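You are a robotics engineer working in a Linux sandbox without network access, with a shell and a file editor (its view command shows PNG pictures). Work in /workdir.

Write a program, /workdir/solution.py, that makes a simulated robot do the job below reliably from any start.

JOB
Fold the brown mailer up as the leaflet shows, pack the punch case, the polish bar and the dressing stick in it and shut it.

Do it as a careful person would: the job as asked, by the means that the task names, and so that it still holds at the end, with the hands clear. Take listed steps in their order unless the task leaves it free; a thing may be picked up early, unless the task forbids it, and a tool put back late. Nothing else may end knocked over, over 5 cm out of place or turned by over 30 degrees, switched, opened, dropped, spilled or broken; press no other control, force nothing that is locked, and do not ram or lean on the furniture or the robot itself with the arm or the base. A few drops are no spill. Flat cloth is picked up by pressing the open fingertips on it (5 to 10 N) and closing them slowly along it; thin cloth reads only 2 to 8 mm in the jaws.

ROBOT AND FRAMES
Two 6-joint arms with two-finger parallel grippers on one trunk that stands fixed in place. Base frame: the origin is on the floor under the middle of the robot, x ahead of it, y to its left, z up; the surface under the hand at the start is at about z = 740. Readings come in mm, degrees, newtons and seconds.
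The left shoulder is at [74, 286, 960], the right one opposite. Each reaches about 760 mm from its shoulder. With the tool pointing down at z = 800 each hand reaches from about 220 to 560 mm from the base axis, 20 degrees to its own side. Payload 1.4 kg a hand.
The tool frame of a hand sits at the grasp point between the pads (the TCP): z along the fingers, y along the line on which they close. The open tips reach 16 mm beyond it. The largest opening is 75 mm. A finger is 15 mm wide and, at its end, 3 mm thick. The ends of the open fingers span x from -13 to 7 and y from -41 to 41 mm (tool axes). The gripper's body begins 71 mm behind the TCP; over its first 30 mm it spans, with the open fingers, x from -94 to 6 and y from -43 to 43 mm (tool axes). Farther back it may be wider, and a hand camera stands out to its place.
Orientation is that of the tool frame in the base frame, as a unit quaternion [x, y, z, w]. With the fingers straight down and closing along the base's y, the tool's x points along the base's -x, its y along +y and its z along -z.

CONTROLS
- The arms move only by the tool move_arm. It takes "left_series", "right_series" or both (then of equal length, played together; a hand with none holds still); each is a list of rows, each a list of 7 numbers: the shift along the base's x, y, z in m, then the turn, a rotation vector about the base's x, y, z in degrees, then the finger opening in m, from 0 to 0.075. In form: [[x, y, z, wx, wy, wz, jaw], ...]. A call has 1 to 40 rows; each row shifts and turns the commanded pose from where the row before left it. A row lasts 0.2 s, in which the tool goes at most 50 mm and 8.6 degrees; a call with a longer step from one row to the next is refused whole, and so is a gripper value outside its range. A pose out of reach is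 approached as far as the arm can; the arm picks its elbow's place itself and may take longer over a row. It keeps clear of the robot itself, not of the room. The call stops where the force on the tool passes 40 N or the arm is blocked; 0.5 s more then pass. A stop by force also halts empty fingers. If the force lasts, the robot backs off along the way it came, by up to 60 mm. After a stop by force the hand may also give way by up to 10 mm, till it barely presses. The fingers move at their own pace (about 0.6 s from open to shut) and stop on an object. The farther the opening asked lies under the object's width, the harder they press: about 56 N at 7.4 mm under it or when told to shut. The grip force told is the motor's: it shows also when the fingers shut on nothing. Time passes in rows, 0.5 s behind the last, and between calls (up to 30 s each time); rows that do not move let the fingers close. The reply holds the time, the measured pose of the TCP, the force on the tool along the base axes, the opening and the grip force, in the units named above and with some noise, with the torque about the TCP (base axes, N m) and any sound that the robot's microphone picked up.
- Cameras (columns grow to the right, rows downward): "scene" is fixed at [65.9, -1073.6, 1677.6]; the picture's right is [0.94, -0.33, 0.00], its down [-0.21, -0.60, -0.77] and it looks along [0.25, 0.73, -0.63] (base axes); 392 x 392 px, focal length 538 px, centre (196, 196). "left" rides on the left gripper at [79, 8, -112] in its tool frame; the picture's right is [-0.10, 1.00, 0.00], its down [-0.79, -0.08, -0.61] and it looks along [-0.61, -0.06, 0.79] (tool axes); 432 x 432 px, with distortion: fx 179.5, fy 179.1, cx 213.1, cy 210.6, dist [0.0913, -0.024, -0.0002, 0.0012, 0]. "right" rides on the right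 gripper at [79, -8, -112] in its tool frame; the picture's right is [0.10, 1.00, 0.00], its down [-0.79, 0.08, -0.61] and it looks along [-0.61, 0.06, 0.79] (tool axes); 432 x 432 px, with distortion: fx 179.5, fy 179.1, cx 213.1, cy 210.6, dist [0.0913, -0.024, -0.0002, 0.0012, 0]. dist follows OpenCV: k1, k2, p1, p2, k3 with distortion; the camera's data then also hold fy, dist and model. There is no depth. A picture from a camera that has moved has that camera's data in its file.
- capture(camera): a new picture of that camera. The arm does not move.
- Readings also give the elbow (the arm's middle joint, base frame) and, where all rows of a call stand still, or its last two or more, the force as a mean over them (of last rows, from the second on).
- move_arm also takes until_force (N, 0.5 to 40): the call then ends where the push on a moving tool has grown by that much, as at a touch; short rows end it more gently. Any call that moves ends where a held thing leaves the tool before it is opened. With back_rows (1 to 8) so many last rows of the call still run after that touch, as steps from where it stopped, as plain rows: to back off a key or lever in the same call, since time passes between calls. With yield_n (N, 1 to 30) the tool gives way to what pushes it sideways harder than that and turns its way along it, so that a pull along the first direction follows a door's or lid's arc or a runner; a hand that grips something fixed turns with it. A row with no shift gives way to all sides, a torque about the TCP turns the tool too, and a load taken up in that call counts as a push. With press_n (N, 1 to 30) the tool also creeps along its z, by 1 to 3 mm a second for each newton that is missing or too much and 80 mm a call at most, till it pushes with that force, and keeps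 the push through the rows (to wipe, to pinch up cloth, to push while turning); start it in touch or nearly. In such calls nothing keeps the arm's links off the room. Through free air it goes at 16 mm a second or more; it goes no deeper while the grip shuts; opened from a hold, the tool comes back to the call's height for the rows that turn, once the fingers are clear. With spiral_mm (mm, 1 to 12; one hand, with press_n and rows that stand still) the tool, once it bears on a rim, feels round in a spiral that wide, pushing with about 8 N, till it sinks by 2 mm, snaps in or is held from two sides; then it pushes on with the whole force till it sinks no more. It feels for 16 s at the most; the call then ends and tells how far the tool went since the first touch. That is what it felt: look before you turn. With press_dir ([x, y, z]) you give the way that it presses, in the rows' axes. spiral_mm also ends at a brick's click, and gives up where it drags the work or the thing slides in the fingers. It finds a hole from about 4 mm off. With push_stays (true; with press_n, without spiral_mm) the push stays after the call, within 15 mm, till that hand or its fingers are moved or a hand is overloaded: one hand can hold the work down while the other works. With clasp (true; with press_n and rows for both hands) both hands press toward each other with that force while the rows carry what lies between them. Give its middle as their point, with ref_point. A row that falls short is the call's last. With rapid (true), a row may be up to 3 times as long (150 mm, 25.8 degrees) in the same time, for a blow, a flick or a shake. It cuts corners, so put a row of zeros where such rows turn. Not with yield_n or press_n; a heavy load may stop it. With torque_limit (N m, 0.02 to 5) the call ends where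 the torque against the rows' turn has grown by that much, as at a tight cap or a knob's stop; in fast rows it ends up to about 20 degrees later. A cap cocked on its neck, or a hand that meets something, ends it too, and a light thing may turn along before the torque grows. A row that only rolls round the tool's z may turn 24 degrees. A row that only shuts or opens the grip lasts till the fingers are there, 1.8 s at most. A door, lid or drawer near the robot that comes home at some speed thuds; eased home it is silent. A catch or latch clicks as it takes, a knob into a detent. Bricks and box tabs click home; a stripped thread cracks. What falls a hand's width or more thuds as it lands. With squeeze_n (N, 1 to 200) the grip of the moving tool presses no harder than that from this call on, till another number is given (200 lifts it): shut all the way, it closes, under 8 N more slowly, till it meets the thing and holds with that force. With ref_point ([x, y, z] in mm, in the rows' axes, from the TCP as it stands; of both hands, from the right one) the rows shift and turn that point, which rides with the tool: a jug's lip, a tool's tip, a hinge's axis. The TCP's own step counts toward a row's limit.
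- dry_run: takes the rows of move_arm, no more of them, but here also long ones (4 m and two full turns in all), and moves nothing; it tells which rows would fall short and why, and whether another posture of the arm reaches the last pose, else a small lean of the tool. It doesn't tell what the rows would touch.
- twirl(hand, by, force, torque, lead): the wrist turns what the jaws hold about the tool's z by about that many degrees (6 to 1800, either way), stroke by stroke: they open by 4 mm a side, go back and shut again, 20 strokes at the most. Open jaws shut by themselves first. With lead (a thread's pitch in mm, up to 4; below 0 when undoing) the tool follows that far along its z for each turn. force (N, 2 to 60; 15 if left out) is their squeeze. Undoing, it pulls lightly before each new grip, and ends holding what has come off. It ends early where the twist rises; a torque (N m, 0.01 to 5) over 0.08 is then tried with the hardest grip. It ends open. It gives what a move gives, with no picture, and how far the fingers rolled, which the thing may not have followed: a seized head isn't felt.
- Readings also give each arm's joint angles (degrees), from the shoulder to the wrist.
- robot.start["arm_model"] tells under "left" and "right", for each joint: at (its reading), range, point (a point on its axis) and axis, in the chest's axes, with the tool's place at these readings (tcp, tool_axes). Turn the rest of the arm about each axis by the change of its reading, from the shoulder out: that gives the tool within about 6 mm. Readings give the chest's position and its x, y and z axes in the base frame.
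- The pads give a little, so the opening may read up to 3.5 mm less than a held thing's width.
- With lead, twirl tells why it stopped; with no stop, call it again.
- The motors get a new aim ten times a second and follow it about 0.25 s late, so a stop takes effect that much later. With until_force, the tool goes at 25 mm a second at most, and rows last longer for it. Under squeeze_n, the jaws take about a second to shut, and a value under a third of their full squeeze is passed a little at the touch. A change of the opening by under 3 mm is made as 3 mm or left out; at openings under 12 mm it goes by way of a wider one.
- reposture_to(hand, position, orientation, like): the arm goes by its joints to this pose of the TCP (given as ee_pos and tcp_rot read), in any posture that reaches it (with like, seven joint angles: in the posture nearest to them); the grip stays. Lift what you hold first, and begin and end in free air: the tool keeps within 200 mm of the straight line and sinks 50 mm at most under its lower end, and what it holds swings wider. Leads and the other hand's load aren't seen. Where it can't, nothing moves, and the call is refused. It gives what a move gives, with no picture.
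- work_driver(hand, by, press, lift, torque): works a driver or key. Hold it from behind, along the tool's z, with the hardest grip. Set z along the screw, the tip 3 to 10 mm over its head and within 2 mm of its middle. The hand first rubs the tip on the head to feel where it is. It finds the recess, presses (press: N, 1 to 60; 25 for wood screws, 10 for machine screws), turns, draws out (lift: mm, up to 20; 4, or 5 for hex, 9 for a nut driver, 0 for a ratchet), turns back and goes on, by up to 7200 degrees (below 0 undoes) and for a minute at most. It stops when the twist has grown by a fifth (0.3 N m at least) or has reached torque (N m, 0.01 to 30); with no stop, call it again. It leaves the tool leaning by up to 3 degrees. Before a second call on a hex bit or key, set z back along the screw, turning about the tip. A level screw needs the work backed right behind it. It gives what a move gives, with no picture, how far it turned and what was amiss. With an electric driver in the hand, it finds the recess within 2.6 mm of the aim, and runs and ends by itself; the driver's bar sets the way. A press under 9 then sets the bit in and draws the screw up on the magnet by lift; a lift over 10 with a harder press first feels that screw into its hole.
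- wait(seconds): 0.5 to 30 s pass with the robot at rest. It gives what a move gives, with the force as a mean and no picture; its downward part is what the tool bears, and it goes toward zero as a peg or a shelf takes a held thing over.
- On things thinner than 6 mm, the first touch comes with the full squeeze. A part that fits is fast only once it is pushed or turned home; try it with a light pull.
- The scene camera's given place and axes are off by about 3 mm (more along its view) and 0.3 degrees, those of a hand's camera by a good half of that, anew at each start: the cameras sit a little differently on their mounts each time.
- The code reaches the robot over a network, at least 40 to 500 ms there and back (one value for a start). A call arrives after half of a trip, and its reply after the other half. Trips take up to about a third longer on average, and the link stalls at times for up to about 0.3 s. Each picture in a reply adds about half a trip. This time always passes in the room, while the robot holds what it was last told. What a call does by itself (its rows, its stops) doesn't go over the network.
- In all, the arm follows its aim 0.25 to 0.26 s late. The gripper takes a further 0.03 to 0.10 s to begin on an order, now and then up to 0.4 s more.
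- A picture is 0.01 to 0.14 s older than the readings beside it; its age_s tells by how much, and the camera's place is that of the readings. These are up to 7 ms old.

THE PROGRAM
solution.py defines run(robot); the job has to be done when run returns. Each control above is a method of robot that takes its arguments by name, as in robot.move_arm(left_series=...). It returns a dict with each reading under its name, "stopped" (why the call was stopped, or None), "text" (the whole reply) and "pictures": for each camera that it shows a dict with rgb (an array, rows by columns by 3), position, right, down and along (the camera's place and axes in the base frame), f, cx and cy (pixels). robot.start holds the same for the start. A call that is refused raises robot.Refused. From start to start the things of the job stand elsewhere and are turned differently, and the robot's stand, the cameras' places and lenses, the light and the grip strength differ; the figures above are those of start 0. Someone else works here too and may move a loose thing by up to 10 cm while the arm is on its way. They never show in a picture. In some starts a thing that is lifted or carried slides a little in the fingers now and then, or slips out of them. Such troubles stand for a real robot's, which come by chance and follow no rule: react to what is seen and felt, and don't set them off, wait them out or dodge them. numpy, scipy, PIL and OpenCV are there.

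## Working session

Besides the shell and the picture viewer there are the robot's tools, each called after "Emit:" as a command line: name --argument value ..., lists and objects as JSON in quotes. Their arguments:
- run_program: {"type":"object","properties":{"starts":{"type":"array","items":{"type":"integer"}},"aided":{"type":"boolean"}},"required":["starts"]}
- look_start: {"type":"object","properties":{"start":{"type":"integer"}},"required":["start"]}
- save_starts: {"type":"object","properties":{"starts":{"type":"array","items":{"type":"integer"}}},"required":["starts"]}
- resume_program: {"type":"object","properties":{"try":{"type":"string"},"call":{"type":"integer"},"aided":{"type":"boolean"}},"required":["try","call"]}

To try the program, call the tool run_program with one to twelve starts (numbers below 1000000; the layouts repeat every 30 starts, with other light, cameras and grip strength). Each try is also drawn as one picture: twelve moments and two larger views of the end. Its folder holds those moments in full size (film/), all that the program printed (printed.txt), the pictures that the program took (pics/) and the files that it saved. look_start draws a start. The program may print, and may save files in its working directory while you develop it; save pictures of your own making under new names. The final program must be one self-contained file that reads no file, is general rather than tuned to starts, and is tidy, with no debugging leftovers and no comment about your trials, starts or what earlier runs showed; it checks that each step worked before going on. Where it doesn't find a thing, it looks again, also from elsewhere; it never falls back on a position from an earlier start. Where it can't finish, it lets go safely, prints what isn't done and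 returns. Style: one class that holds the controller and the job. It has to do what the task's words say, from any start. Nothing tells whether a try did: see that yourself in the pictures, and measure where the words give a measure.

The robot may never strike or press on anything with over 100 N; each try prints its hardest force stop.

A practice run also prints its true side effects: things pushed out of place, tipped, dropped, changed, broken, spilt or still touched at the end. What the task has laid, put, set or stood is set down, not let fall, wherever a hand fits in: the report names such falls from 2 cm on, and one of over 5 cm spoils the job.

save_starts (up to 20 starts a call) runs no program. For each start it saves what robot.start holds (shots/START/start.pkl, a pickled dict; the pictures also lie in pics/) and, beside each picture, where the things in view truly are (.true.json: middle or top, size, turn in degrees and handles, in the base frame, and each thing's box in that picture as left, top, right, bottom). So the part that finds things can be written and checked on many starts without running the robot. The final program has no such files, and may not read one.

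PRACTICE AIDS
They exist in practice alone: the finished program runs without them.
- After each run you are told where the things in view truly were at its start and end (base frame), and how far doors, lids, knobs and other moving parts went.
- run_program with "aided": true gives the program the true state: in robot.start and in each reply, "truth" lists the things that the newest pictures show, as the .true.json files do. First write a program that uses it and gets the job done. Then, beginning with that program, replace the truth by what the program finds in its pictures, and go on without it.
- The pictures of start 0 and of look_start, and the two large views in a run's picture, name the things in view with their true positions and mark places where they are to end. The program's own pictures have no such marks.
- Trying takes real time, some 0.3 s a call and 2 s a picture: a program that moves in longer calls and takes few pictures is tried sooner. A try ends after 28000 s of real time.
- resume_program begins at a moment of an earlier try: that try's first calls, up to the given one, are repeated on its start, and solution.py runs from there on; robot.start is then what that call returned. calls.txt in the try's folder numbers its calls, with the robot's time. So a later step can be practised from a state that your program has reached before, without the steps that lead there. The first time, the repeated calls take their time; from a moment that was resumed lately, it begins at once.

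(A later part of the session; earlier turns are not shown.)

```bash
cd /workdir && wc -l src/*.py && cat src/a_head.py src/b_pics.py
```

```text
  322 src/a_head.py
  334 src/b_pics.py
  132 src/c_arm.py
  106 src/d_eye.py
  480 src/e_fold.py
  152 src/f_pack.py
  135 src/g_job.py
 1661 total
"""Folds the brown mailer as its leaflet shows, packs three things in it and shuts it.

Lengths are in mm, angles in degrees, forces in N and moments in N m.  A side is +1 (left) or -1
(right) and names a hand as well as a half of the mailer.  The mailer frame lies on the table under
the middle of the mailer's bottom, with x toward the lid and y to the left.
"""
import re
from collections import Counter, namedtuple
from contextlib import suppress
from itertools import permutations, product

import cv2
import numpy as np
from scipy.linalg import block_diag
from scipy.optimize import least_squares
from scipy.spatial.transform import Rotation

SIDES = (1, -1)
HAND = {1: "left", -1: "right"}
TABLE = 740.0
UP = np.array([0.0, 0.0, 1.0])
ZERO = np.zeros(3)
EYE = np.eye(3)
CELL = 5.0                       # the floor map, of where the table is free, has cells of this size
CELLS = np.stack(np.meshgrid(np.arange(80, 900, CELL), np.arange(-600, 601, CELL), [TABLE], indexing="ij"), -1)[:, :, 0]


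def rot(vector):
    return cv2.Rodrigues(np.radians(np.asarray(vector, float)))[0]


def rot_vector(matrix):
    return Rotation.from_matrix(matrix).as_rotvec(degrees=True)


def rx(angle):
    return rot((angle, 0, 0))


def ry(angle):
    return rot((0, angle, 0))


def rz(angle):
    return rot((0, 0, angle))


def sin(angle):
    return np.sin(np.radians(angle))


def cos(angle):
    return np.cos(np.radians(angle))


def bearing(x, y):
    return np.degrees(np.arctan2(y, x))


def norm(vectors):
    return np.linalg.norm(vectors, axis=-1)


def unit(vectors):
    return vectors / (norm(vectors)[..., None] + 1e-9)


def sweep(start, end, step):
    """Evenly spaced values after start, up to and including end."""
    return np.linspace(start, end, int(np.ceil(abs(end - start) / step + 1e-6)) + 1)[1:]


# ---------------------------------------------------------------------------------------- the arms

DOWN = np.diag([-1.0, 1.0, -1.0])
TIP = (-1, 0, 16)                # middle of the shut fingertips, in tool axes
CORNER = (7, 0, 16)              # their corner on the camera's side
ON_PACK = (-15, 0, 16)           # where the middle of a held pack is
UPPER_ARM, FOREARM, ELBOW_KINK, WRIST = 264.0, 252.24, 13.76, 74.0
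JOINT_LOW = np.array([-148, -88, 20, -88, 2, -118])
JOINT_HIGH = np.array([173, 118, 175, 88, 178, 118])
STIFFNESS = np.radians([80, 80, 80, 10, 10, 10])             # N m for each degree
STICTION = np.array([0.20, 0.40, 0.28, 0.26, 0.26, 0.22])    # what a joint trails by
FLEX = np.array([0, 0.04, 0.04, 0.28, 0.6, 0.1])             # degrees for each N m, beyond what the motor reads
HANG = np.array([0, 0.08, 0.03, 0.14, 0.06, 0.25])           # the play that weight takes up
BACKLASH = np.array([0.11, 0.04, 0.05, 0.05, 0.01, 0.04])    # the play that motion takes up
WEIGHTS = np.array([11.3, 6.2, 7.0, 6.9])                    # at the elbow, the wrist's two joints and the hand
# Likely size of an arm's errors: joint zeros, shift and turn of its foot, shift and turn of its camera.
ARM_ERROR = np.array([0.5, 1, 1, 2, 2, 2] + [6] * 3 + [0.5] * 3 + [2] * 3 + [0.2] * 3)

# Poses from which the hands picture the flat blank: fingertip x, y, z, lean back, lean out, turn.
SURVEY = [(370, 190, 930, 8, 35, 0), (300, 80, 900, -10, 70, 30), (340, 240, 810, -10, 40, 70),
          (400, 200, 820, -10, -10, 30), (300, 160, 940, 10, -10, 10), (400, 100, 820, 40, 10, 30),
          (380, 100, 820, 40, 40, -90), (340, 160, 900, 20, 0, -120), (400, 390, 950, 0, 0, -90),
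          (380, 120, 820, 10, 60, -110), (320, 160, 860, 30, 70, -30), (400, 280, 860, 40, 70, 30),
          (420, 160, 820, -10, 10, -50)]
# Poses from which they keep track of the mailer; at the last they wait.
LOOKOUTS = [(360, 230, 930, 10, 22, -75), (290, 130, 900, 25, 15, -20), SURVEY[0]]
SEARCH = [(400, 390, 950, 0, 0, -90), (370, 260, 950, 15, 10, -90), (370, 300, 930, 30, 0, 0), (300, 300, 930, -10, 0, 0)]

# Where a hand is to be.  jaw None keeps the opening; load is the force and moment it is to exert.
Pose = namedtuple("Pose", "tcp axes jaw load", defaults=(None, np.zeros(6)))
# A hand's picture, with the links' angles and the camera's given place and axes in the tool frame.
Shot = namedtuple("Shot", "side q picture mount mount_axes")


def arm_foot(side):
    return np.array([60.0, 300.0 * side, 960.0])


def arm_chain(side, q):
    """A point on each joint's axis, the axes, and the tool's place and axes at these joint angles."""
    swing = rz(-side * q[0])
    shoulder = arm_foot(side) + swing @ (20, 0, 0)
    elbow = shoulder + swing @ ry(q[1]) @ UP * UPPER_ARM
    pitch = elbow + swing @ ry(q[1] + q[2] - ELBOW_KINK) @ UP * FOREARM
    pitched = swing @ ry(q[1] + q[2] + q[3] - 180)
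    wrist = pitch - pitched[:, 2] * WRIST
    tilted = pitched @ rx(side * (q[4] - 90))
    tool = tilted @ rz(side * q[5]) @ DOWN
    points = np.array([arm_foot(side), shoulder, elbow, pitch, wrist, wrist])
    axes = np.array([-side * UP, *[swing[:, 1]] * 3, side * pitched[:, 0], side * tilted[:, 2]])
    return points, axes, wrist + tool @ (44, 0, 166.3), tool


def tool_at(side, q):
    return arm_chain(side, q)[2:]


def joints_for(side, tcp, axes):
    """Joint angles for a tool pose; beyond the arm's reach, those of the stretched arm."""
    wrist = tcp - axes @ (44, 0, 166.3) - arm_foot(side)
    swing = bearing(*wrist[:2])
    pitch, tilt, roll = Rotation.from_matrix(rz(-swing) @ axes @ DOWN).as_euler("YXZ", degrees=True)
    out, high = norm(wrist[:2]) - 20 + WRIST * sin(pitch), wrist[2] + WRIST * cos(pitch)
    bend = (out ** 2 + high ** 2 - UPPER_ARM ** 2 - FOREARM ** 2) / (2 * UPPER_ARM * FOREARM)
    bend = np.degrees(np.arccos(np.clip(bend, -1, 1)))
    shoulder = bearing(high, out) - bearing(UPPER_ARM + FOREARM * cos(bend), FOREARM * sin(bend))
    elbow = bend + ELBOW_KINK
    return np.array([-side * swing, shoulder, elbow, pitch + 180 - shoulder - elbow,
                     90 + side * tilt, side * roll])


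def joint_room(side, pose):
    """How far the nearest joint is from its end at this pose."""
    q = joints_for(side, pose.tcp, pose.axes)
    return min((q - JOINT_LOW).min(), (JOINT_HIGH - q).min())


def sag(side, q):
    """How far the links hang beyond what the motors read."""
    points, axes, tcp, tool = arm_chain(side, q)
    loads = np.vstack([points[2:5], tcp + tool @ (-40, 0, -90)])
    levers = np.array([WEIGHTS[first:] @ (loads[first:] - point) for first, point in zip((0, 0, 1, 2, 3, 3), points)])
    torque = (levers[:, 0] * axes[:, 1] - levers[:, 1] * axes[:, 0]) / 1000
    return FLEX * torque + HANG * np.tanh(torque / 0.1)


def true_tool(side, q, error):
    """Where the tool really is when the links stand at q."""
    tcp, axes = tool_at(side, q + error[:6])
    turn = rot(error[9:12])
    return arm_foot(side) + turn @ (tcp - arm_foot(side)) + error[6:9], turn @ axes


def true_camera(shot, error):
    """Where a hand's camera really was for a shot, and its axes."""
    tcp, axes = true_tool(shot.side, shot.q, error)
    return tcp + axes @ (shot.mount + error[12:15]), axes @ rot(error[15:]) @ shot.mount_axes


def hand_pose(point, turn=EYE, jaw=None, spot=TIP, force=ZERO, moment=ZERO):
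    """The hand, turned from straight down, with its spot (tool axes) at point and exerting force there."""
    axes = turn @ DOWN
    lever = axes @ spot
    return Pose(np.asarray(point) - lever, axes, jaw, np.r_[force, moment + np.cross(lever, force) / 1000])


def posture(side, x, y, z, back, out, yaw, jaw=0):
    """A pose told for the left hand and mirrored for the right."""
    return hand_pose((x, y * side, z), ry(-back) @ rx(-side * out) @ rz(side * yaw), jaw)


def drawn_back(pose, distance):
    return Pose(pose.tcp - distance * pose.axes[:, 2], pose.axes, pose.jaw)


def lifted(pose, height):
    return Pose(pose.tcp + height * UP, pose.axes, pose.jaw)


# -------------------------------------------------------------------------------------- the mailer

HALF = 1.5                       # half the card's thickness
Panel = namedtuple("Panel", "parent hinge axis outline")
Frames = namedtuple("Frames", "turns shifts")


def draw_blank():
    """The panels of the flat blank, parents first.  A positive angle folds a panel up."""
    def whole(left):
        return left + [(x, -y) for x, y in left[::-1]]

    panels = {
        "base": (None, (0, 0), (0, 0), whole([(-59, 98), (59, 98)])),
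        "front": ("base", (-59, 0), (0, 1),
                  whole([(-121.5, 0.5), (-124.4, 7.1), (-131.5, 10), (-131.5, 95), (-59, 95)])),
        "back": ("base", (59, 0), (0, -1), whole([(59, 95), (131.7, 95)])),
        "lid": ("back", (131.7, 0), (0, -1), whole([(131.7, 87.3), (246.7, 87.3)])),
        "tuck": ("lid", (246.7, 0), (0, -1), whole([(246.7, 85), (290, 83), (305, 78), (311, 70), (313, 60)])),
    }
    ear = [(130, 95), (127.5, 125), (113.5, 150.3), (65, 150.3), (61.5, 146.5), (61.5, 95)]
    wing = [(133.5, 87.3), (135.5, 100), (140, 110), (147, 120), (157, 131), (170, 143), (181, 152),
            (216, 152), (238, 87.3)]
    inner = [(56, 178.2), (54.3, 249.3), (41, 249.3), (41, 253), (21, 253), (21, 249.3)]
    halves = {
        "front ear": ("front", 95, [(-x, y) for x, y in ear]),
        "back ear": ("back", 95, ear),
        "wing": ("lid", 87.3, wing),
        "outer": ("base", 98, [(-59.7, 98), (-59.7, 171.3), (59.7, 171.3), (59.7, 98)]),
        "top": ("outer", 171.3, [(-57, 171.3), (-57, 178.2), (57, 178.2), (57, 171.3)]),
        "inner": ("top", 178.2, inner + [(-x, y) for x, y in inner[::-1]]),
    }
    for side in SIDES:
        for name, (parent, hinge, outline) in halves.items():
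            panels[name, side] = ((parent, side) if parent in halves else parent, (0, side * hinge), (side, 0),
                                  [(x, side * y) for x, y in outline])
    return {name: Panel(parent, np.array([*hinge, HALF]), np.array([*axis, 0.0]), np.array(outline, float))
            for name, (parent, hinge, axis, outline) in panels.items()}


PANELS = draw_blank()
NUMBER = {name: number for number, name in enumerate(PANELS)}
CREASES = list(PANELS)[1:]
FLAT = dict.fromkeys(CREASES, 0.0)
LOCKED = {"outer": 90.0, "top": 87.0, "inner": 93.0, "front ear": 90.0, "back ear": 90.0}
# The packs in the order of the task, with their length, width and height.
PACKS = {"punch case": (125, 42, 17), "polish bar": (110, 36, 17), "dressing stick": (100, 25, 17)}
# How the hand leans back, leans out and turns while it pushes an ear in, by the ear's angle.
EAR_LEANS = {"back": [(-20, 0, 35, 30), (45, 5, 35, 35), (90, 22, 32, 52), (130, 30, 30, 65), (155, 32, 30, 70)],
             "front": [(-20, 10, 25, 55), (45, 10, 22, 58), (90, 8, 20, 65), (155, 2, 22, 70)]}
WALL_UP, EAR_IN, WING_IN, LID_SHUT = 62, 68, 78, 80          # angles from which a fold counts as made


def wall_moment(angle):
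    return 0.0052 * (0.4 * angle + 8)


def lid_moment(angle):
    return np.interp(angle, (0, 13, 60, 90), (0, 0.16, 0.19, 0.25))


def tuck_moment(angle):
    """What it takes to bend the tuck flap on from where its first bend left it."""
    return np.interp(angle, (40, 79, 114), (0, 0.22, 0.26))


def mailer_frame(place):
    return rz(place[2]), np.array([place[0], place[1], TABLE])


def panel_frames(place, angles):
    """For each panel the turn and shift that take its points of the flat blank to the base frame.

    With its back wall only a little bent, the blank rests on its heavier end, the lid.
    """
    def hinged(name, parent, angle):
        fold, hinge = rot(PANELS[name].axis * angle), PANELS[name].hinge
        return parent[0] @ fold, parent[0] @ (hinge - fold @ hinge) + parent[1]

    frames = {"base": hinged("back", mailer_frame(place), -angles["back"] * (0 < angles["back"] < 35))}
    for name in CREASES:
        frames[name] = hinged(name, frames[PANELS[name].parent], angles[name])
    return Frames(*map(np.array, zip(*frames.values())))


def placed(frames, panels, points):
    """Where points of the flat blank are, each on the panel of that number."""
    return np.einsum("nij,nj->ni", frames.turns[panels], points) + frames.shifts[panels]


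def lineage(name):
    """The creases that move a panel."""
    return [] if name == "base" else [name] + lineage(PANELS[name].parent)


def rim_samples(outline, step):
    """Points along a polygon and the outward normals there."""
    winding = np.sign(cv2.contourArea(outline.astype(np.float32), True))
    points, normals = [], []
    for a, b in zip(outline, np.roll(outline, -1, 0)):
        count = round(norm(b - a) / step)
        points += [[*(a + (b - a) * (i + 0.5) / count), HALF] for i in range(count)]
        normals += [winding * unit(np.array([b[1] - a[1], a[0] - b[0], 0]))] * count
    return np.array(points), np.array(normals)


def draw_stencil():
    """The flat blank in cells of 1 mm, by y and x from -STENCIL_MIDDLE on, each with its panel's number."""
    stencil = np.full((2 * STENCIL_MIDDLE + 1,) * 2, 255, np.uint8)
    for name, panel in PANELS.items():
        cv2.fillPoly(stencil, [np.int32(np.round(16 * (panel.outline + STENCIL_MIDDLE)))], NUMBER[name], shift=4)
    return stencil


STENCIL_MIDDLE = 320
STENCIL = draw_stencil()
RIM, RIM_OUT = map(np.vstack, zip(*[rim_samples(panel.outline, 6) for panel in PANELS.values()]))
RIM_PANEL = np.repeat(range(len(PANELS)), [len(rim_samples(panel.outline, 6)[0]) for panel in PANELS.values()])
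CORNERS = np.insert(np.vstack([panel.outline for panel in PANELS.values()]), 2, HALF, axis=1)
CORNER_PANEL = np.repeat(range(len(PANELS)), [len(panel.outline) for panel in PANELS.values()])


def first_hit(eye, points, frames):
    """The panel (-1: none) that the ray from eye through each point meets first, and how far along."""
    start, ray = (eye - frames.shifts[:, None]) @ frames.turns, (points - eye) @ frames.turns
    along = (HALF - start[..., 2]) / (ray[..., 2] + 1e-9)
    x, y = (np.clip(start[..., i] + along * ray[..., i] + STENCIL_MIDDLE + 0.5, 0, 2 * STENCIL_MIDDLE).astype(int)
            for i in (0, 1))
    along[(STENCIL[y, x] != np.arange(len(PANELS))[:, None]) | (along < 0)] = np.inf
    return np.where(along.min(0) < np.inf, along.argmin(0), -1), along.min(0)

# ------------------------------------------------------------------------------------ the pictures

# A picture with the camera's true place and axes (columns: right, down, along) and maps made from it.
View = namedtuple("View", "picture eye axes card table evidence warmth slope")
# Edges of the mailer that a view should show: points, their image normals, panels, and which have no card behind.
Edges = namedtuple("Edges", "points normals panels open")


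def tints(rgb):
    """Red over green, green over blue, and the brightness of each pixel."""
    red, green, blue = np.moveaxis(cv2.GaussianBlur(rgb.astype(np.float32), (0, 0), 0.6), 2, 0)
< truncated lines 343-400 >
...ent, out = project(view, points + along) - pixels, project(view, points + across) - pixels
    normals = unit(tangent[:, ::-1] * (1, -1))
    normals *= np.sign((normals * out).sum(1))[:, None]
    seen &= norm(tangent) * norm(ray) / view.picture["f"] > 0.3
    return Edges(points[seen], normals[seen], panels[seen], outside[seen] < 0)


def profile(view, edges, offsets):
    """Pixels across each edge, and how steeply the picture changes there in that direction."""
    pixels = project(view, edges.points)[:, None] + offsets[:, None] * edges.normals[:, None]
    nx, ny = edges.normals.T
    weights = np.stack([nx * nx, 2 * nx * ny, ny * ny], 1)[:, None]
    return pixels, np.sqrt(np.maximum((sample(view.slope, pixels) * weights).sum(2), 0))


def find_edges(view, edges, reach):
    """Where the picture has each edge, within reach pixels, and the weight that finding deserves."""
    offsets = np.arange(-reach - 4, reach + 4.1, 0.5)
    pixels, slope = profile(view, edges, offsets)
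    card, table = (np.cumsum(sample(image, pixels), 1) for image in (view.card, view.table))
    at, rows = np.arange(8, len(offsets) - 8), np.arange(len(pixels))
    card_in, card_out = (card[:, at - 2] - card[:, at - 8]) / 6, (card[:, at + 7] - card[:, at + 1]) / 6
    table_out = (table[:, at + 7] - table[:, at + 1]) / 6
    farther = 0.2 * abs(offsets[at]) / reach

    # Card against the table: the middle of the change in colour.
    score = card_in * table_out * edges.open[:, None] - farther
    sharp, best = score.max(1) > 0.5, at[score.argmax(1)]
    run = sample(view.warmth, pixels)[rows[:, None], best[:, None] + np.arange(-8, 9)]
    first, last = run[:, :3].mean(1, keepdims=True), run[:, -3:].mean(1, keepdims=True)
    by_colour = offsets[best] - 4.25 + 0.5 * np.clip((run - last) / (first - last + 1e-3), -0.2, 1.2).sum(1)

    # Card against anything else: the steepest change.
    peaks = (slope[:, at] >= slope[:, at - 1]) & (slope[:, at] >= slope[:, at + 1])
    score = np.minimum(slope[:, at] / 0.08, 1) * peaks * card_in * np.maximum(card_out, edges.open[:, None])
    score -= 2 * farther
    offset = np.where(sharp, by_colour, offsets[at[score.argmax(1)]])
    weight = np.where(sharp, 1.0, 0.4 * (score.max(1) > 0.25))
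    return project(view, edges.points) + offset[:, None] * edges.normals, weight


def edge_system(view, frames, nudged, reach, sharp_only=False):
    """Equations that pull the model onto a view: one column for each nudged state, six for the camera."""
    edges = visible_edges(view, frames)
    if not len(edges.points):
        return np.zeros((0, len(nudged) + 6)), np.zeros(0), np.zeros(0)
    found, weight = find_edges(view, edges, reach)
    points, pixels = edges.points, project(view, edges.points)
    pull = np.stack([((project(view, points + d) - pixels) * edges.normals).sum(1) for d in EYE], 1)
    local = np.einsum("nji,nj->ni", frames.turns[edges.panels], points - frames.shifts[edges.panels])
    columns = [((placed(other, edges.panels, local) - points) * pull).sum(1) for other in nudged]
    rows = np.column_stack(columns + [-pull, -np.radians(np.cross(points - view.eye, pull))])
    used = weight > (0.9 if sharp_only else 0)
    return rows[used], ((found - pixels) * edges.normals).sum(1)[used], weight[used]


def robust_step(rows, misses, weight, scale, doubt, strayed):
    """Least squares that outliers do not sway, held by doubt to where it was before it strayed."""
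    step = np.zeros(rows.shape[1])
    for width in scale * np.array([4, 2, 1, 1, 1]):
        trust = (weight / 0.7) ** 2 / (1 + ((misses - rows @ step) / width) ** 2) ** 2
        information = rows.T @ (rows * trust[:, None]) + np.diag(doubt ** -2.0)
        step = np.linalg.solve(information, rows.T @ (trust * misses) - strayed / doubt ** 2)
    return step, information


def fit_camera(view, place):
    """The view with its camera moved to where it saw the flat blank from, and how well that is known."""
    doubt, strayed = np.array([30.0] * 3 + [8.0] * 3), np.zeros(6)
    for reach in (16, 12, 8, 5, 3, 3):
        rows, misses, weight = edge_system(view, panel_frames(place, FLAT), [], reach, True)
        step, information = robust_step(rows, misses, weight, max(1, reach / 4), doubt, strayed)
        view = view._replace(eye=view.eye + step[:3], axes=rot(step[3:]) @ view.axes)
        strayed += step
    return view, information, np.sum(abs(misses) < 1)


def fit_mailer(views, place, angles, doubts, reaches=(10, 6, 4, 3)):
    """The place and crease angles near those given that fit the views best."""
    size = 3 + len(CREASES)
    doubt = np.r_[10, 10, 3, [doubts[name] for name in CREASES], np.tile([0.8] * 3 + [0.15] * 3, len(views))]
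    strayed = np.zeros(len(doubt))
    for reach in reaches:
        nudged = [panel_frames(place + nudge, angles) for nudge in EYE]
        nudged += [panel_frames(place, {**angles, name: angles[name] + 1}) for name in CREASES]
        systems = [edge_system(view, panel_frames(place, angles), nudged, reach) for view in views]
        rows = np.hstack([np.vstack([system[0][:, :size] for system in systems]),
                          block_diag(*[system[0][:, size:] for system in systems])])
        misses, weight = (np.concatenate([system[i] for system in systems]) for i in (1, 2))
        step = robust_step(rows, misses, weight, max(1, reach / 4), doubt, strayed)[0]
        strayed += step
        place, angles = place + step[:3], {name: angles[name] + turn for name, turn in zip(CREASES, step[3:])}
        views = [view._replace(eye=view.eye + moved[:3], axes=rot(moved[3:]) @ view.axes)
                 for view, moved in zip(views, step[size:].reshape(-1, 6))]
    return place, angles


def agreement(views, place, angles, chosen=slice(None)):
    """How well the mailer explains the views: it should cover card alone, and its chosen rims should show."""
    frames, score = panel_frames(place, angles), 0.0
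    corners = placed(frames, CORNER_PANEL, CORNERS)
    for view in views:
        cover, pixels = np.zeros_like(view.evidence), np.int32(np.clip(8 * project(view, corners), -9e4, 9e4))
        for outline in np.split(pixels, np.flatnonzero(np.diff(CORNER_PANEL)) + 1):
            cv2.fillPoly(cover, [outline], 1, shift=4)
        score += 0.1 * np.vdot(cover, view.evidence)
        edges = visible_edges(view, frames, chosen)
        if len(edges.points):
            score += np.clip(profile(view, edges, np.arange(-2, 3))[1].max(1) / 0.04 - 1.25, -1, 1).sum()
    return score


def scan_creases(views, place, angles, names):
    """Swings these creases in turn to where they agree best with the views, if those tell."""
    for name in names:
        moved = np.isin(RIM_PANEL, [NUMBER[panel] for panel in PANELS if name in lineage(panel)])
        trials = np.r_[angles[name], -16 * (name[0] in ("front ear", "back ear", "wing")):112:4]
        scores = [agreement(views, place, {**angles, name: angle}, moved) for angle in trials]
        angles = {**angles, name: trials[np.argmax(scores - 0.2 * np.minimum(abs(trials - trials[0]), 30))]}
    return angles


def track_mailer(views, place, angles, unsure, fixed):
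    """How well the mailer agrees with the views, its place and its crease angles, all found from a guess."""
    starts = place, search_place(views[:2], place, angles, 120, 40)[0]
    place = max((search_place(views, start, angles, 40, 16) for start in starts), key=lambda found: found[1])[0]
    angles = scan_creases(views, place, angles, unsure)
    doubts = {name: 0.3 if name in fixed else 6 if name in unsure else 2 for name in CREASES}
    place, angles = fit_mailer(views, place, angles, doubts)
    return agreement(views, place, angles), place, angles


def outline_found(views, place, angles):
    """The share of the mailer's outline that the views show where it should be."""
    found = []
    for view in views:
        edges = visible_edges(view, panel_frames(place, angles))
        if len(edges.points):
            pixels, weight = find_edges(view, edges, 4)
            found += list(((norm(pixels - project(view, edges.points)) < 1.5) & (weight > 0))[edges.open])
    return sum(found) / (len(found) + 20)


def search_place(views, place, angles, reach, swing):
    """The place within reach and swing where the outline best parts card from table, and its score."""
    frames, probes = panel_frames(place, angles), []
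    turn, origin = mailer_frame(place)
    for view in views:
        if reach > 100:
            points = np.vstack([placed(frames, RIM_PANEL, RIM + depth * RIM_OUT)[::3] for depth in (-18, 18)])
        else:
            edges = visible_edges(view, frames)
            rim, ray = edges.points[edges.open][::2], edges.points[edges.open][::2] - view.eye
            out = edges.normals[edges.open][::2] @ view.axes[:, :2].T * norm(ray)[:, None] / view.picture["f"]
            points = np.vstack([rim + depth * out for depth in (-9, -3, 3, 9)])
        if len(points):
            sign = np.where(first_hit(view.eye, points, frames)[0] >= 0, 1.0, -1.0)
            probes.append((view, view.card - view.table, (points - origin) @ turn, sign))
    best, step = (0.0, tuple(place)), reach / 7
    for count in (7, 3, 3):
        x0, y0, yaw0 = best[1]
        grid = np.arange(-count, count + 1)
        shifts = np.array([(x0 + step * i, y0 + step * j, TABLE) for i in grid for j in grid])
        for yaw in yaw0 + grid * step * swing / reach:
            scores = sum(sample(image, project(view, shifts[:, None] + points @ rz(yaw).T)) @ sign
                         for view, image, points, sign in probes) + np.zeros(len(shifts))
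            best = max(best, (scores.max(), (*shifts[scores.argmax(), :2], yaw)))
        step /= 3
    return np.array(best[1]), best[0] / max(1, sum(len(probe[3]) for probe in probes))


def fit_arms(sightings, errors, place):
    """The arms' errors and the blank's place that explain best from where the cameras saw the blank.

    A sighting holds the shot, its view as fit_camera moved it, how well that is known, and the place
    that the blank was taken to have.  Also returns how far off each sighting stays, in standard errors.
    """
    size, whitening = len(ARM_ERROR), []
    for shot, view, information, _ in sightings:
        points, axes = arm_chain(shot.side, shot.q)[:2]
        play = 0.1 * np.hstack([np.radians(np.cross(axes, view.eye - points)), axes])
        scatter = np.linalg.inv(information) + play.T @ play + np.diag([0.3] * 3 + [0.03] * 3) ** 2
        whitening.append(np.linalg.inv(np.linalg.cholesky(scatter)))

    def unpack(values):
        return {1: values[:size], -1: values[size:2 * size]}, values[2 * size:]

    def misses(values):
        errors, place = unpack(values)
        for (shot, view, _, taken), white in zip(sightings, whitening):
            eye, axes = true_camera(shot, errors[shot.side])
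            turn = rz(taken[2] - place[2])
            eye = turn @ (eye - mailer_frame(place)[1]) + mailer_frame(taken)[1]
            yield white @ np.r_[eye - view.eye, rot_vector(turn @ axes @ view.axes.T)]

    values = np.r_[errors[1], errors[-1], place]
    for width in (100, 20, 6):
        trust = [1 / np.hypot(1, (norm(miss) / width) ** 2) for miss in misses(values)]
        values = least_squares(lambda v: np.r_[np.ravel([t * miss for t, miss in zip(trust, misses(v))]),
                                               v[:2 * size] / np.tile(ARM_ERROR, 2)], values, max_nfev=2).x
    return *unpack(values), norm(np.array(list(misses(values))))


def on_map(outlines, margin=0):
    """The cells of the floor map within margin of these polygons."""
    mask = np.zeros(CELLS.shape[:2], np.uint8)
    for outline in outlines:
        corners = [np.round((outline[:, 1::-1] - CELLS[0, 0, 1::-1]) / CELL).astype(np.int32)]
        cv2.polylines(cv2.fillPoly(mask, corners, 1), corners, True, 1, 1 + int(2 * margin / CELL))
    return mask > 0


def footprint(place, names=tuple(PANELS)):
    """The outlines of flat panels on the table."""
    return [PANELS[name].outline @ rz(place[2])[:2, :2].T + place[:2] for name in names]


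def pack_outline(size, place):
    corners = np.array([(1, 1), (-1, 1), (-1, -1), (1, -1)]) * size[:2] / 2
    return corners @ rz(place[2])[:2, :2].T + place[:2]


def map_floor(views, place):
    """Where the table top is free of all but the flat blank and the packs."""
    bare = sum(sample(view.table, project(view, CELLS)) > 0.6 for view in views) >= 2
    bare = cv2.morphologyEx(np.uint8(bare), cv2.MORPH_OPEN, np.ones((3, 3))) > 0
    floor = np.uint8(bare | on_map(footprint(place)))
    floor = cv2.morphologyEx(floor, cv2.MORPH_CLOSE, cv2.getStructuringElement(cv2.MORPH_ELLIPSE, (19, 19)))
    floor[:np.argmax(bare.sum(1) * CELL > 200)] = 0
    return floor > 0


def find_pack(view, name, floor, on_side=False):
    """How well the view shows a pack lying on the floor map, and its x, y and turn."""
    size = np.take(PACKS[name], (0, 2, 1) if on_side else (0, 1, 2))
    height, (rim, normals) = size[2], rim_samples(pack_outline(size, ZERO), 8)
    colour = paint(view, name)
    ground = np.maximum(view.table, cv2.morphologyEx(view.card * (1 - colour), cv2.MORPH_OPEN, np.ones((7, 7))))
    marked = sample(colour, project(view, CELLS + height * UP)) * floor
    count, _, sizes, middles = cv2.connectedComponentsWithStats(cv2.dilate(np.uint8(marked > 0.5), None, iterations=3))

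    def scores(centres, yaw, depths):
        points, out = centres[:, None] + (rim * (1, 1, 0)) @ rz(yaw).T, normals @ rz(yaw).T
        points[..., 2] += height * (((view.eye - points) * out).sum(2) < 0)
        return sum(sample(ground, project(view, points + depth * out))
                   - sample(ground, project(view, points - depth * out)) for depth in depths).mean(1) / len(depths)

    found = [(0.0, (0, 0, 0))]
    for blob in 1 + np.argsort(-sizes[1:, cv2.CC_STAT_AREA])[:3]:
        best = (-1, (*(CELLS[0, 0, :2] + CELL * middles[blob, ::-1]), 0))
        for step, steps, turns, depths in ((6, 7, range(0, 180, 6), (8,)), (2, 3, range(-6, 7, 2), (2, 5)),
                                           (0.7, 2, (-1.4, -0.7, 0, 0.7, 1.4), (1, 2.5, 4))):
            x0, y0, yaw0 = best[1]
            grid = step * np.arange(-steps, steps + 1)
            centres = np.array([(x0 + dx, y0 + dy, TABLE) for dx in grid for dy in grid])
            trials = {yaw0 + turn: scores(centres, yaw0 + turn, depths) for turn in turns}
            best = max((score.max(), (*centres[score.argmax(), :2], yaw)) for yaw, score in trials.items())
        x, y, yaw = best[1]
        top = np.mgrid[-0.48:0.48:21j, -0.45:0.45:7j, 1:2].T[0] * size @ rz(yaw).T + (x, y, TABLE)
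        painted = sample(colour, project(view, top)).mean()
        if painted > 0.1:
            unlabelled = 0.15 * (painted > 0.85)
            found.append((scores(np.array([(x, y, TABLE)]), yaw, (5,))[0] - unlabelled, best[1]))
    return max(found)
```

```bash
cd /workdir && cat src/c_arm.py src/d_eye.py
```

```text
class Packer:
    """Drives the two arms, keeps track of the mailer and the packs, and does the job."""

    def __init__(self, robot):
        self.robot, self.reading = robot, robot.start
        self.error = {side: np.zeros(len(ARM_ERROR)) for side in SIDES}
        self.aim, self.sent, self.trend, self.trim = {}, {}, {}, {}
        for side in SIDES:
            self.take_over(side)
        self.clicks, self.busy = 0, 1
        self.place, self.angles = np.array([340.0, 0.0, 0.0]), dict(FLAT)
        self.packs, self.packed, self.clicked, self.locked = {}, [], [], []
        self.lead, self.stations, self.floor = -1, {}, None
        self.tries = Counter()

    # ---------------------------------------------------------------------------------- controller

    def read_tool(self, side):
        return (np.array(self.reading[HAND[side] + "_ee_pos"]),
                Rotation.from_quat(self.reading[HAND[side] + "_tcp_rot"]).as_matrix())

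    def opening(self, side):
        return self.reading[HAND[side] + "_gripper_width"]

    def joints(self, side):
        return joints_for(side, *self.read_tool(side)) - BACKLASH * self.trend[side]

    def links(self, side):
        return self.joints(side) + sag(side, self.joints(side))

    def pose(self, side):
        return Pose(*true_tool(side, self.links(side), self.error[side]))

    def joints_to(self, side, pose):
        """What the joints read when the hand is truly at this pose."""
        error, foot = self.error[side], arm_foot(side)
        back = rot(-error[9:12])
        q = joints_for(side, foot + back @ (pose.tcp - error[6:9] - foot), back @ pose.axes) - error[:6]
        return q - sag(side, q)

    def take_over(self, side):
        """Goes on from where the hand is measured to be, as the robot does after a stop."""
        jaw = self.aim[side].jaw if side in self.aim else self.opening(side)
        self.trend[side], self.trim[side] = np.zeros(6), np.zeros(6)
        self.aim[side], self.sent[side] = self.pose(side)._replace(jaw=jaw), self.read_tool(side)

    def catch_up(self, side):
        """Where a free hand has come to rest shows how far the robot's command has strayed from the one sent."""
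        (tcp, axes), (sent, sent_axes) = tool_at(side, self.joints(side) + STICTION * self.trend[side]), self.sent[side]
        share = np.interp(norm(tcp - sent), (3, 10), (0.3, 1))
        self.sent[side] = sent + share * (tcp - sent), rot(share * rot_vector(axes @ sent_axes.T)) @ sent_axes

    def row_to(self, side, pose):
        """The next row.  It leads the soft joints by what friction and the load hold them back."""
        q = self.joints_to(side, pose)
        self.trend[side] = np.clip(self.trend[side] + 10 * (q - self.joints_to(side, self.aim[side])), -1, 1)
        points, axes, tcp, _ = arm_chain(side, q)
        torque = np.cross(axes, (tcp - points) / 1000) @ pose.load[:3] + axes @ pose.load[3:]
        lead = STICTION * self.trend[side] + self.trim[side] + torque / STIFFNESS
        tcp, axes = tool_at(side, np.clip(q + lead, JOINT_LOW, JOINT_HIGH))
        shift, turn = tcp - self.sent[side][0], rot_vector(axes @ self.sent[side][1].T)
        self.aim[side], self.sent[side] = pose, (tcp, axes)
        return np.r_[shift / 1000, turn, np.clip(pose.jaw, 0, 75) / 1000]

    def play(self, steps, squeeze=None):
        """Runs each hand through its poses, one to a row.  Raises when the arm meets something hard."""
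        options = {} if squeeze is None else {"squeeze_n": squeeze}
        done, count = 0, max(map(len, steps.values()))
        while done < count:
            series, marks = {side: [] for side in steps}, []
            while done < count and len(marks) < 32:
                rows = {side: self.row_to(side, poses[min(done, len(poses) - 1)]) for side, poses in steps.items()}
                parts = 1 + int(max(max(norm(row[:3]) / 0.048, norm(row[3:6]) / 8.4) for row in rows.values()))
                done += 1
                marks += [done] * parts
                for side, row in rows.items():
                    series[side] += [[*(row[:6] / parts), row[6]]] * parts
            self.reading = self.robot.move_arm(
                **{HAND[side] + "_series": rows for side, rows in series.items()}, **options)
            text, stopped = self.reading["text"], self.reading["stopped"]
            self.clicks += "click" in text
            emptied = re.search(r"stopped in row (\d+).*left the tool", text)
            if emptied:
                done, count, options = marks[min(int(emptied[1]), len(marks)) - 1], count + 2 - len(steps), {}
                steps = {side: steps.get(side, [self.aim[side]]) for side in SIDES}
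            for side in SIDES:
                if stopped or (f"{HAND[side]} hand out of reach" in text and not self.aim[side].load.any()):
                    self.take_over(side)
            if stopped and not emptied:
                raise RuntimeError(f"the arm was stopped: {stopped}")

    def move(self, side, *path, other=(), speed=35, rows=None, hold=0, squeeze=None):
        """Moves a hand (and the other one with it) in straight lines, at speed mm a row or in rows rows each."""
        steps, self.busy = {}, side
        for hand, poses in ((side, path), (-side, other)):
            start = self.aim[hand]
            for end in poses:
                shift, turn = end.tcp - start.tcp, rot_vector(end.axes @ start.axes.T)
                load, jaw = end.load - start.load, start.jaw if end.jaw is None else end.jaw
                count = rows or int(np.ceil(max(1, norm(shift) / speed, norm(turn) / 7 + norm(load[:3]) / 5)))
                steps.setdefault(hand, []).extend(
                    Pose(start.tcp + u * shift, rot(u * turn) @ start.axes, jaw, start.load + u * load)
                    for u in np.linspace(0, 1, count + 1)[1:])
                start = steps[hand][-1]
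        self.play({hand: poses + poses[-1:] * hold for hand, poses in steps.items()}, squeeze)

    def travel(self, side, *path, other=(), hold=0):
        """Moves through free air, joint by joint."""
        steps = {}
        for hand, poses in ((side, path), (-side, other)):
            start = self.aim[hand]
            for end in poses:
                self.trim[hand] = np.zeros(6)
                q0, q1 = joints_for(hand, *start[:2]), joints_for(hand, *end[:2])
                count = 1 + int(max(abs(q1 - q0).max() / 7, norm(end.tcp - start.tcp) / 35))
                jaw = start.jaw if end.jaw is None else end.jaw
                steps.setdefault(hand, []).extend(
                    Pose(*tool_at(hand, q), jaw) for q in np.linspace(q0, q1, count + 1)[1:])
                start = steps[hand][-1]
        self.play({hand: poses + poses[-1:] * hold for hand, poses in steps.items()})

    def settle(self, side):
        """Corrects, in free air, what the hand is off its aim, coming up to it anew each time."""
        aim = self.aim[side]
        for _ in range(3):
            if norm(self.pose(side).tcp - aim.tcp) > 1.5:
                self.trim[side] += 0.7 * (self.joints_to(side, aim) - self.joints(side))
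                self.move(side, *[drawn_back(aim, distance) for distance in (6, 6, 3, 0)], rows=1, hold=1)

    def grip(self, side, jaw, squeeze=200, hold=3):
        self.move(side, self.aim[side]._replace(jaw=jaw), hold=hold, squeeze=squeeze)

    # -------------------------------------------------------------------------------------- seeing

    def shoot(self, side):
        picture = self.robot.capture(camera=HAND[side])["pictures"][HAND[side]]
        tcp, axes = self.read_tool(side)
        return Shot(side, self.links(side), picture, axes.T @ (picture["position"] - tcp),
                    axes.T @ np.column_stack([picture["right"], picture["down"], picture["along"]]))

    def view(self, shot):
        return make_view(shot.picture, *true_camera(shot, self.error[shot.side]))

    def lookout(self, side):
        """Where a hand waits, with the mailer in its camera's view."""
        return posture(side, *LOOKOUTS[-1], 75)

    def both_to(self, spec):
        """Both hands to a posture, in free air."""
        self.travel(1, posture(1, *spec, 75), other=[posture(-1, *spec, 75)], hold=2)
        for side in SIDES:
            self.catch_up(side)

    def withdraw(self):
        self.both_to(LOOKOUTS[-1])

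    def shots_from(self, postures):
        shots = []
        for spec in postures:
            self.both_to(spec)
            shots += [self.shoot(side) for side in SIDES]
        if postures[-1] != LOOKOUTS[-1]:
            self.withdraw()
        return shots

    def calibrate(self, shots):
        """Finds the flat blank and the arms' errors.  Tells whether the pictures agree on them."""
        self.place = max((search_place([self.view(shot)], (340, 0, 0), FLAT, 200, 50) for shot in shots[:2]),
                         key=lambda found: found[1])[0]
        for reach in (60, 0):
            sightings = []
            for shot in shots:
                view = self.view(shot)
                taken = search_place([view], self.place, FLAT, reach, 12)[0] if reach else self.place
                view, information, agreeing = fit_camera(view, taken)
                if agreeing > 40:
                    sightings.append((shot, view, information, taken))
            if len(sightings) < len(shots) / 2:
                return False
            self.error, self.place, misses = fit_arms(sightings, self.error, self.place)
        return np.sum(misses < 6) > 0.7 * len(shots)

    def look(self, before, troubled=False):
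        """Finds out what has come of a step: the angles it was to give, those before it, or others."""
        fixed = [(part, side) for part in LOCKED for side in self.locked]
        changed = [name for name in CREASES if self.angles[name] != before[name]]
        guesses = [self.angles] + [before] * any(abs(self.angles[name] - before[name]) > 20 for name in changed)
        changed += [wall for wall in ("front", "back") if before[wall] > 5]
        views = []
        for postures in (LOOKOUTS, SEARCH):
            views = [self.view(shot) for shot in self.shots_from(postures)][::-1] + views
            unsure = [name for name in CREASES if name not in fixed and (troubled or name in changed)]
            _, place, angles = max((track_mailer(views, self.place, guess, unsure, fixed) for guess in guesses),
                                   key=lambda found: found[0])
            if outline_found(views, place, angles) > 0.45:
                self.place, self.angles = place, angles
                return
            troubled = True
        raise RuntimeError("the mailer is not to be seen")

    def side_of(self, name):
        return 1 if self.packs[name][1] > self.place[1] else -1

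    def leaning_toward(self, side, point):
        """How the hand is turned to work at a point of the table: along the arm, and away from the mailer."""
        out = point - arm_foot(side)[:2]
        aside = np.interp(side * (point[1] - self.place[1]), (180, 280), (35, 0)) * (self.angles["back"] > 30)
        return rz(bearing(*out)) @ ry(-np.interp(norm(out), (170, 300, 500, 625), (-20, 0, 15, 42))) @ rx(-side * aside)

    def sees_pack(self, name, side, pose):
        self.travel(side, pose, other=[self.lookout(-side)], hold=2)
        view, (_, width, height) = self.view(self.shoot(side)), PACKS[name]
        for on_side in (False, True)[:1 + (width < 2 * height)]:
            score, place = find_pack(view, name, self.floor, on_side)
            if score > 0.7:
                self.packs[name] = np.array(place)
                return True
        return False

    def look_for(self, name):
        """Finds a pack from above its last known place.  If it is not there, first from farther off."""
        def seen_from_above():
            side, point = self.side_of(name), self.packs[name][:2]
            point = point + 35 * unit(point - arm_foot(side)[:2])
            return self.sees_pack(name, side, drawn_back(hand_pose((*point, TABLE), self.leaning_toward(side, point), 75), 130))

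        if not seen_from_above():
            sides = self.side_of(name), -self.side_of(name)
            if not any(self.sees_pack(name, side, posture(side, *spec, 75)) for side in sides for spec in SEARCH):
                raise RuntimeError(f"the {name} is not to be seen")
            seen_from_above()

    def sees_inside(self, side, name, level):
        """Whether this pack's colour shows inside the box."""
        view, (turn, origin) = self.view(self.shoot(side)), mailer_frame(self.place)
        grid = np.stack(np.meshgrid(np.arange(-54, 55, 3), np.arange(-84, 85, 3), [level + PACKS[name][2]]), -1)
        return 9 * sample(paint(view, name), project(view, grid[:, :, 0] @ turn.T + origin)).sum() > 300
```

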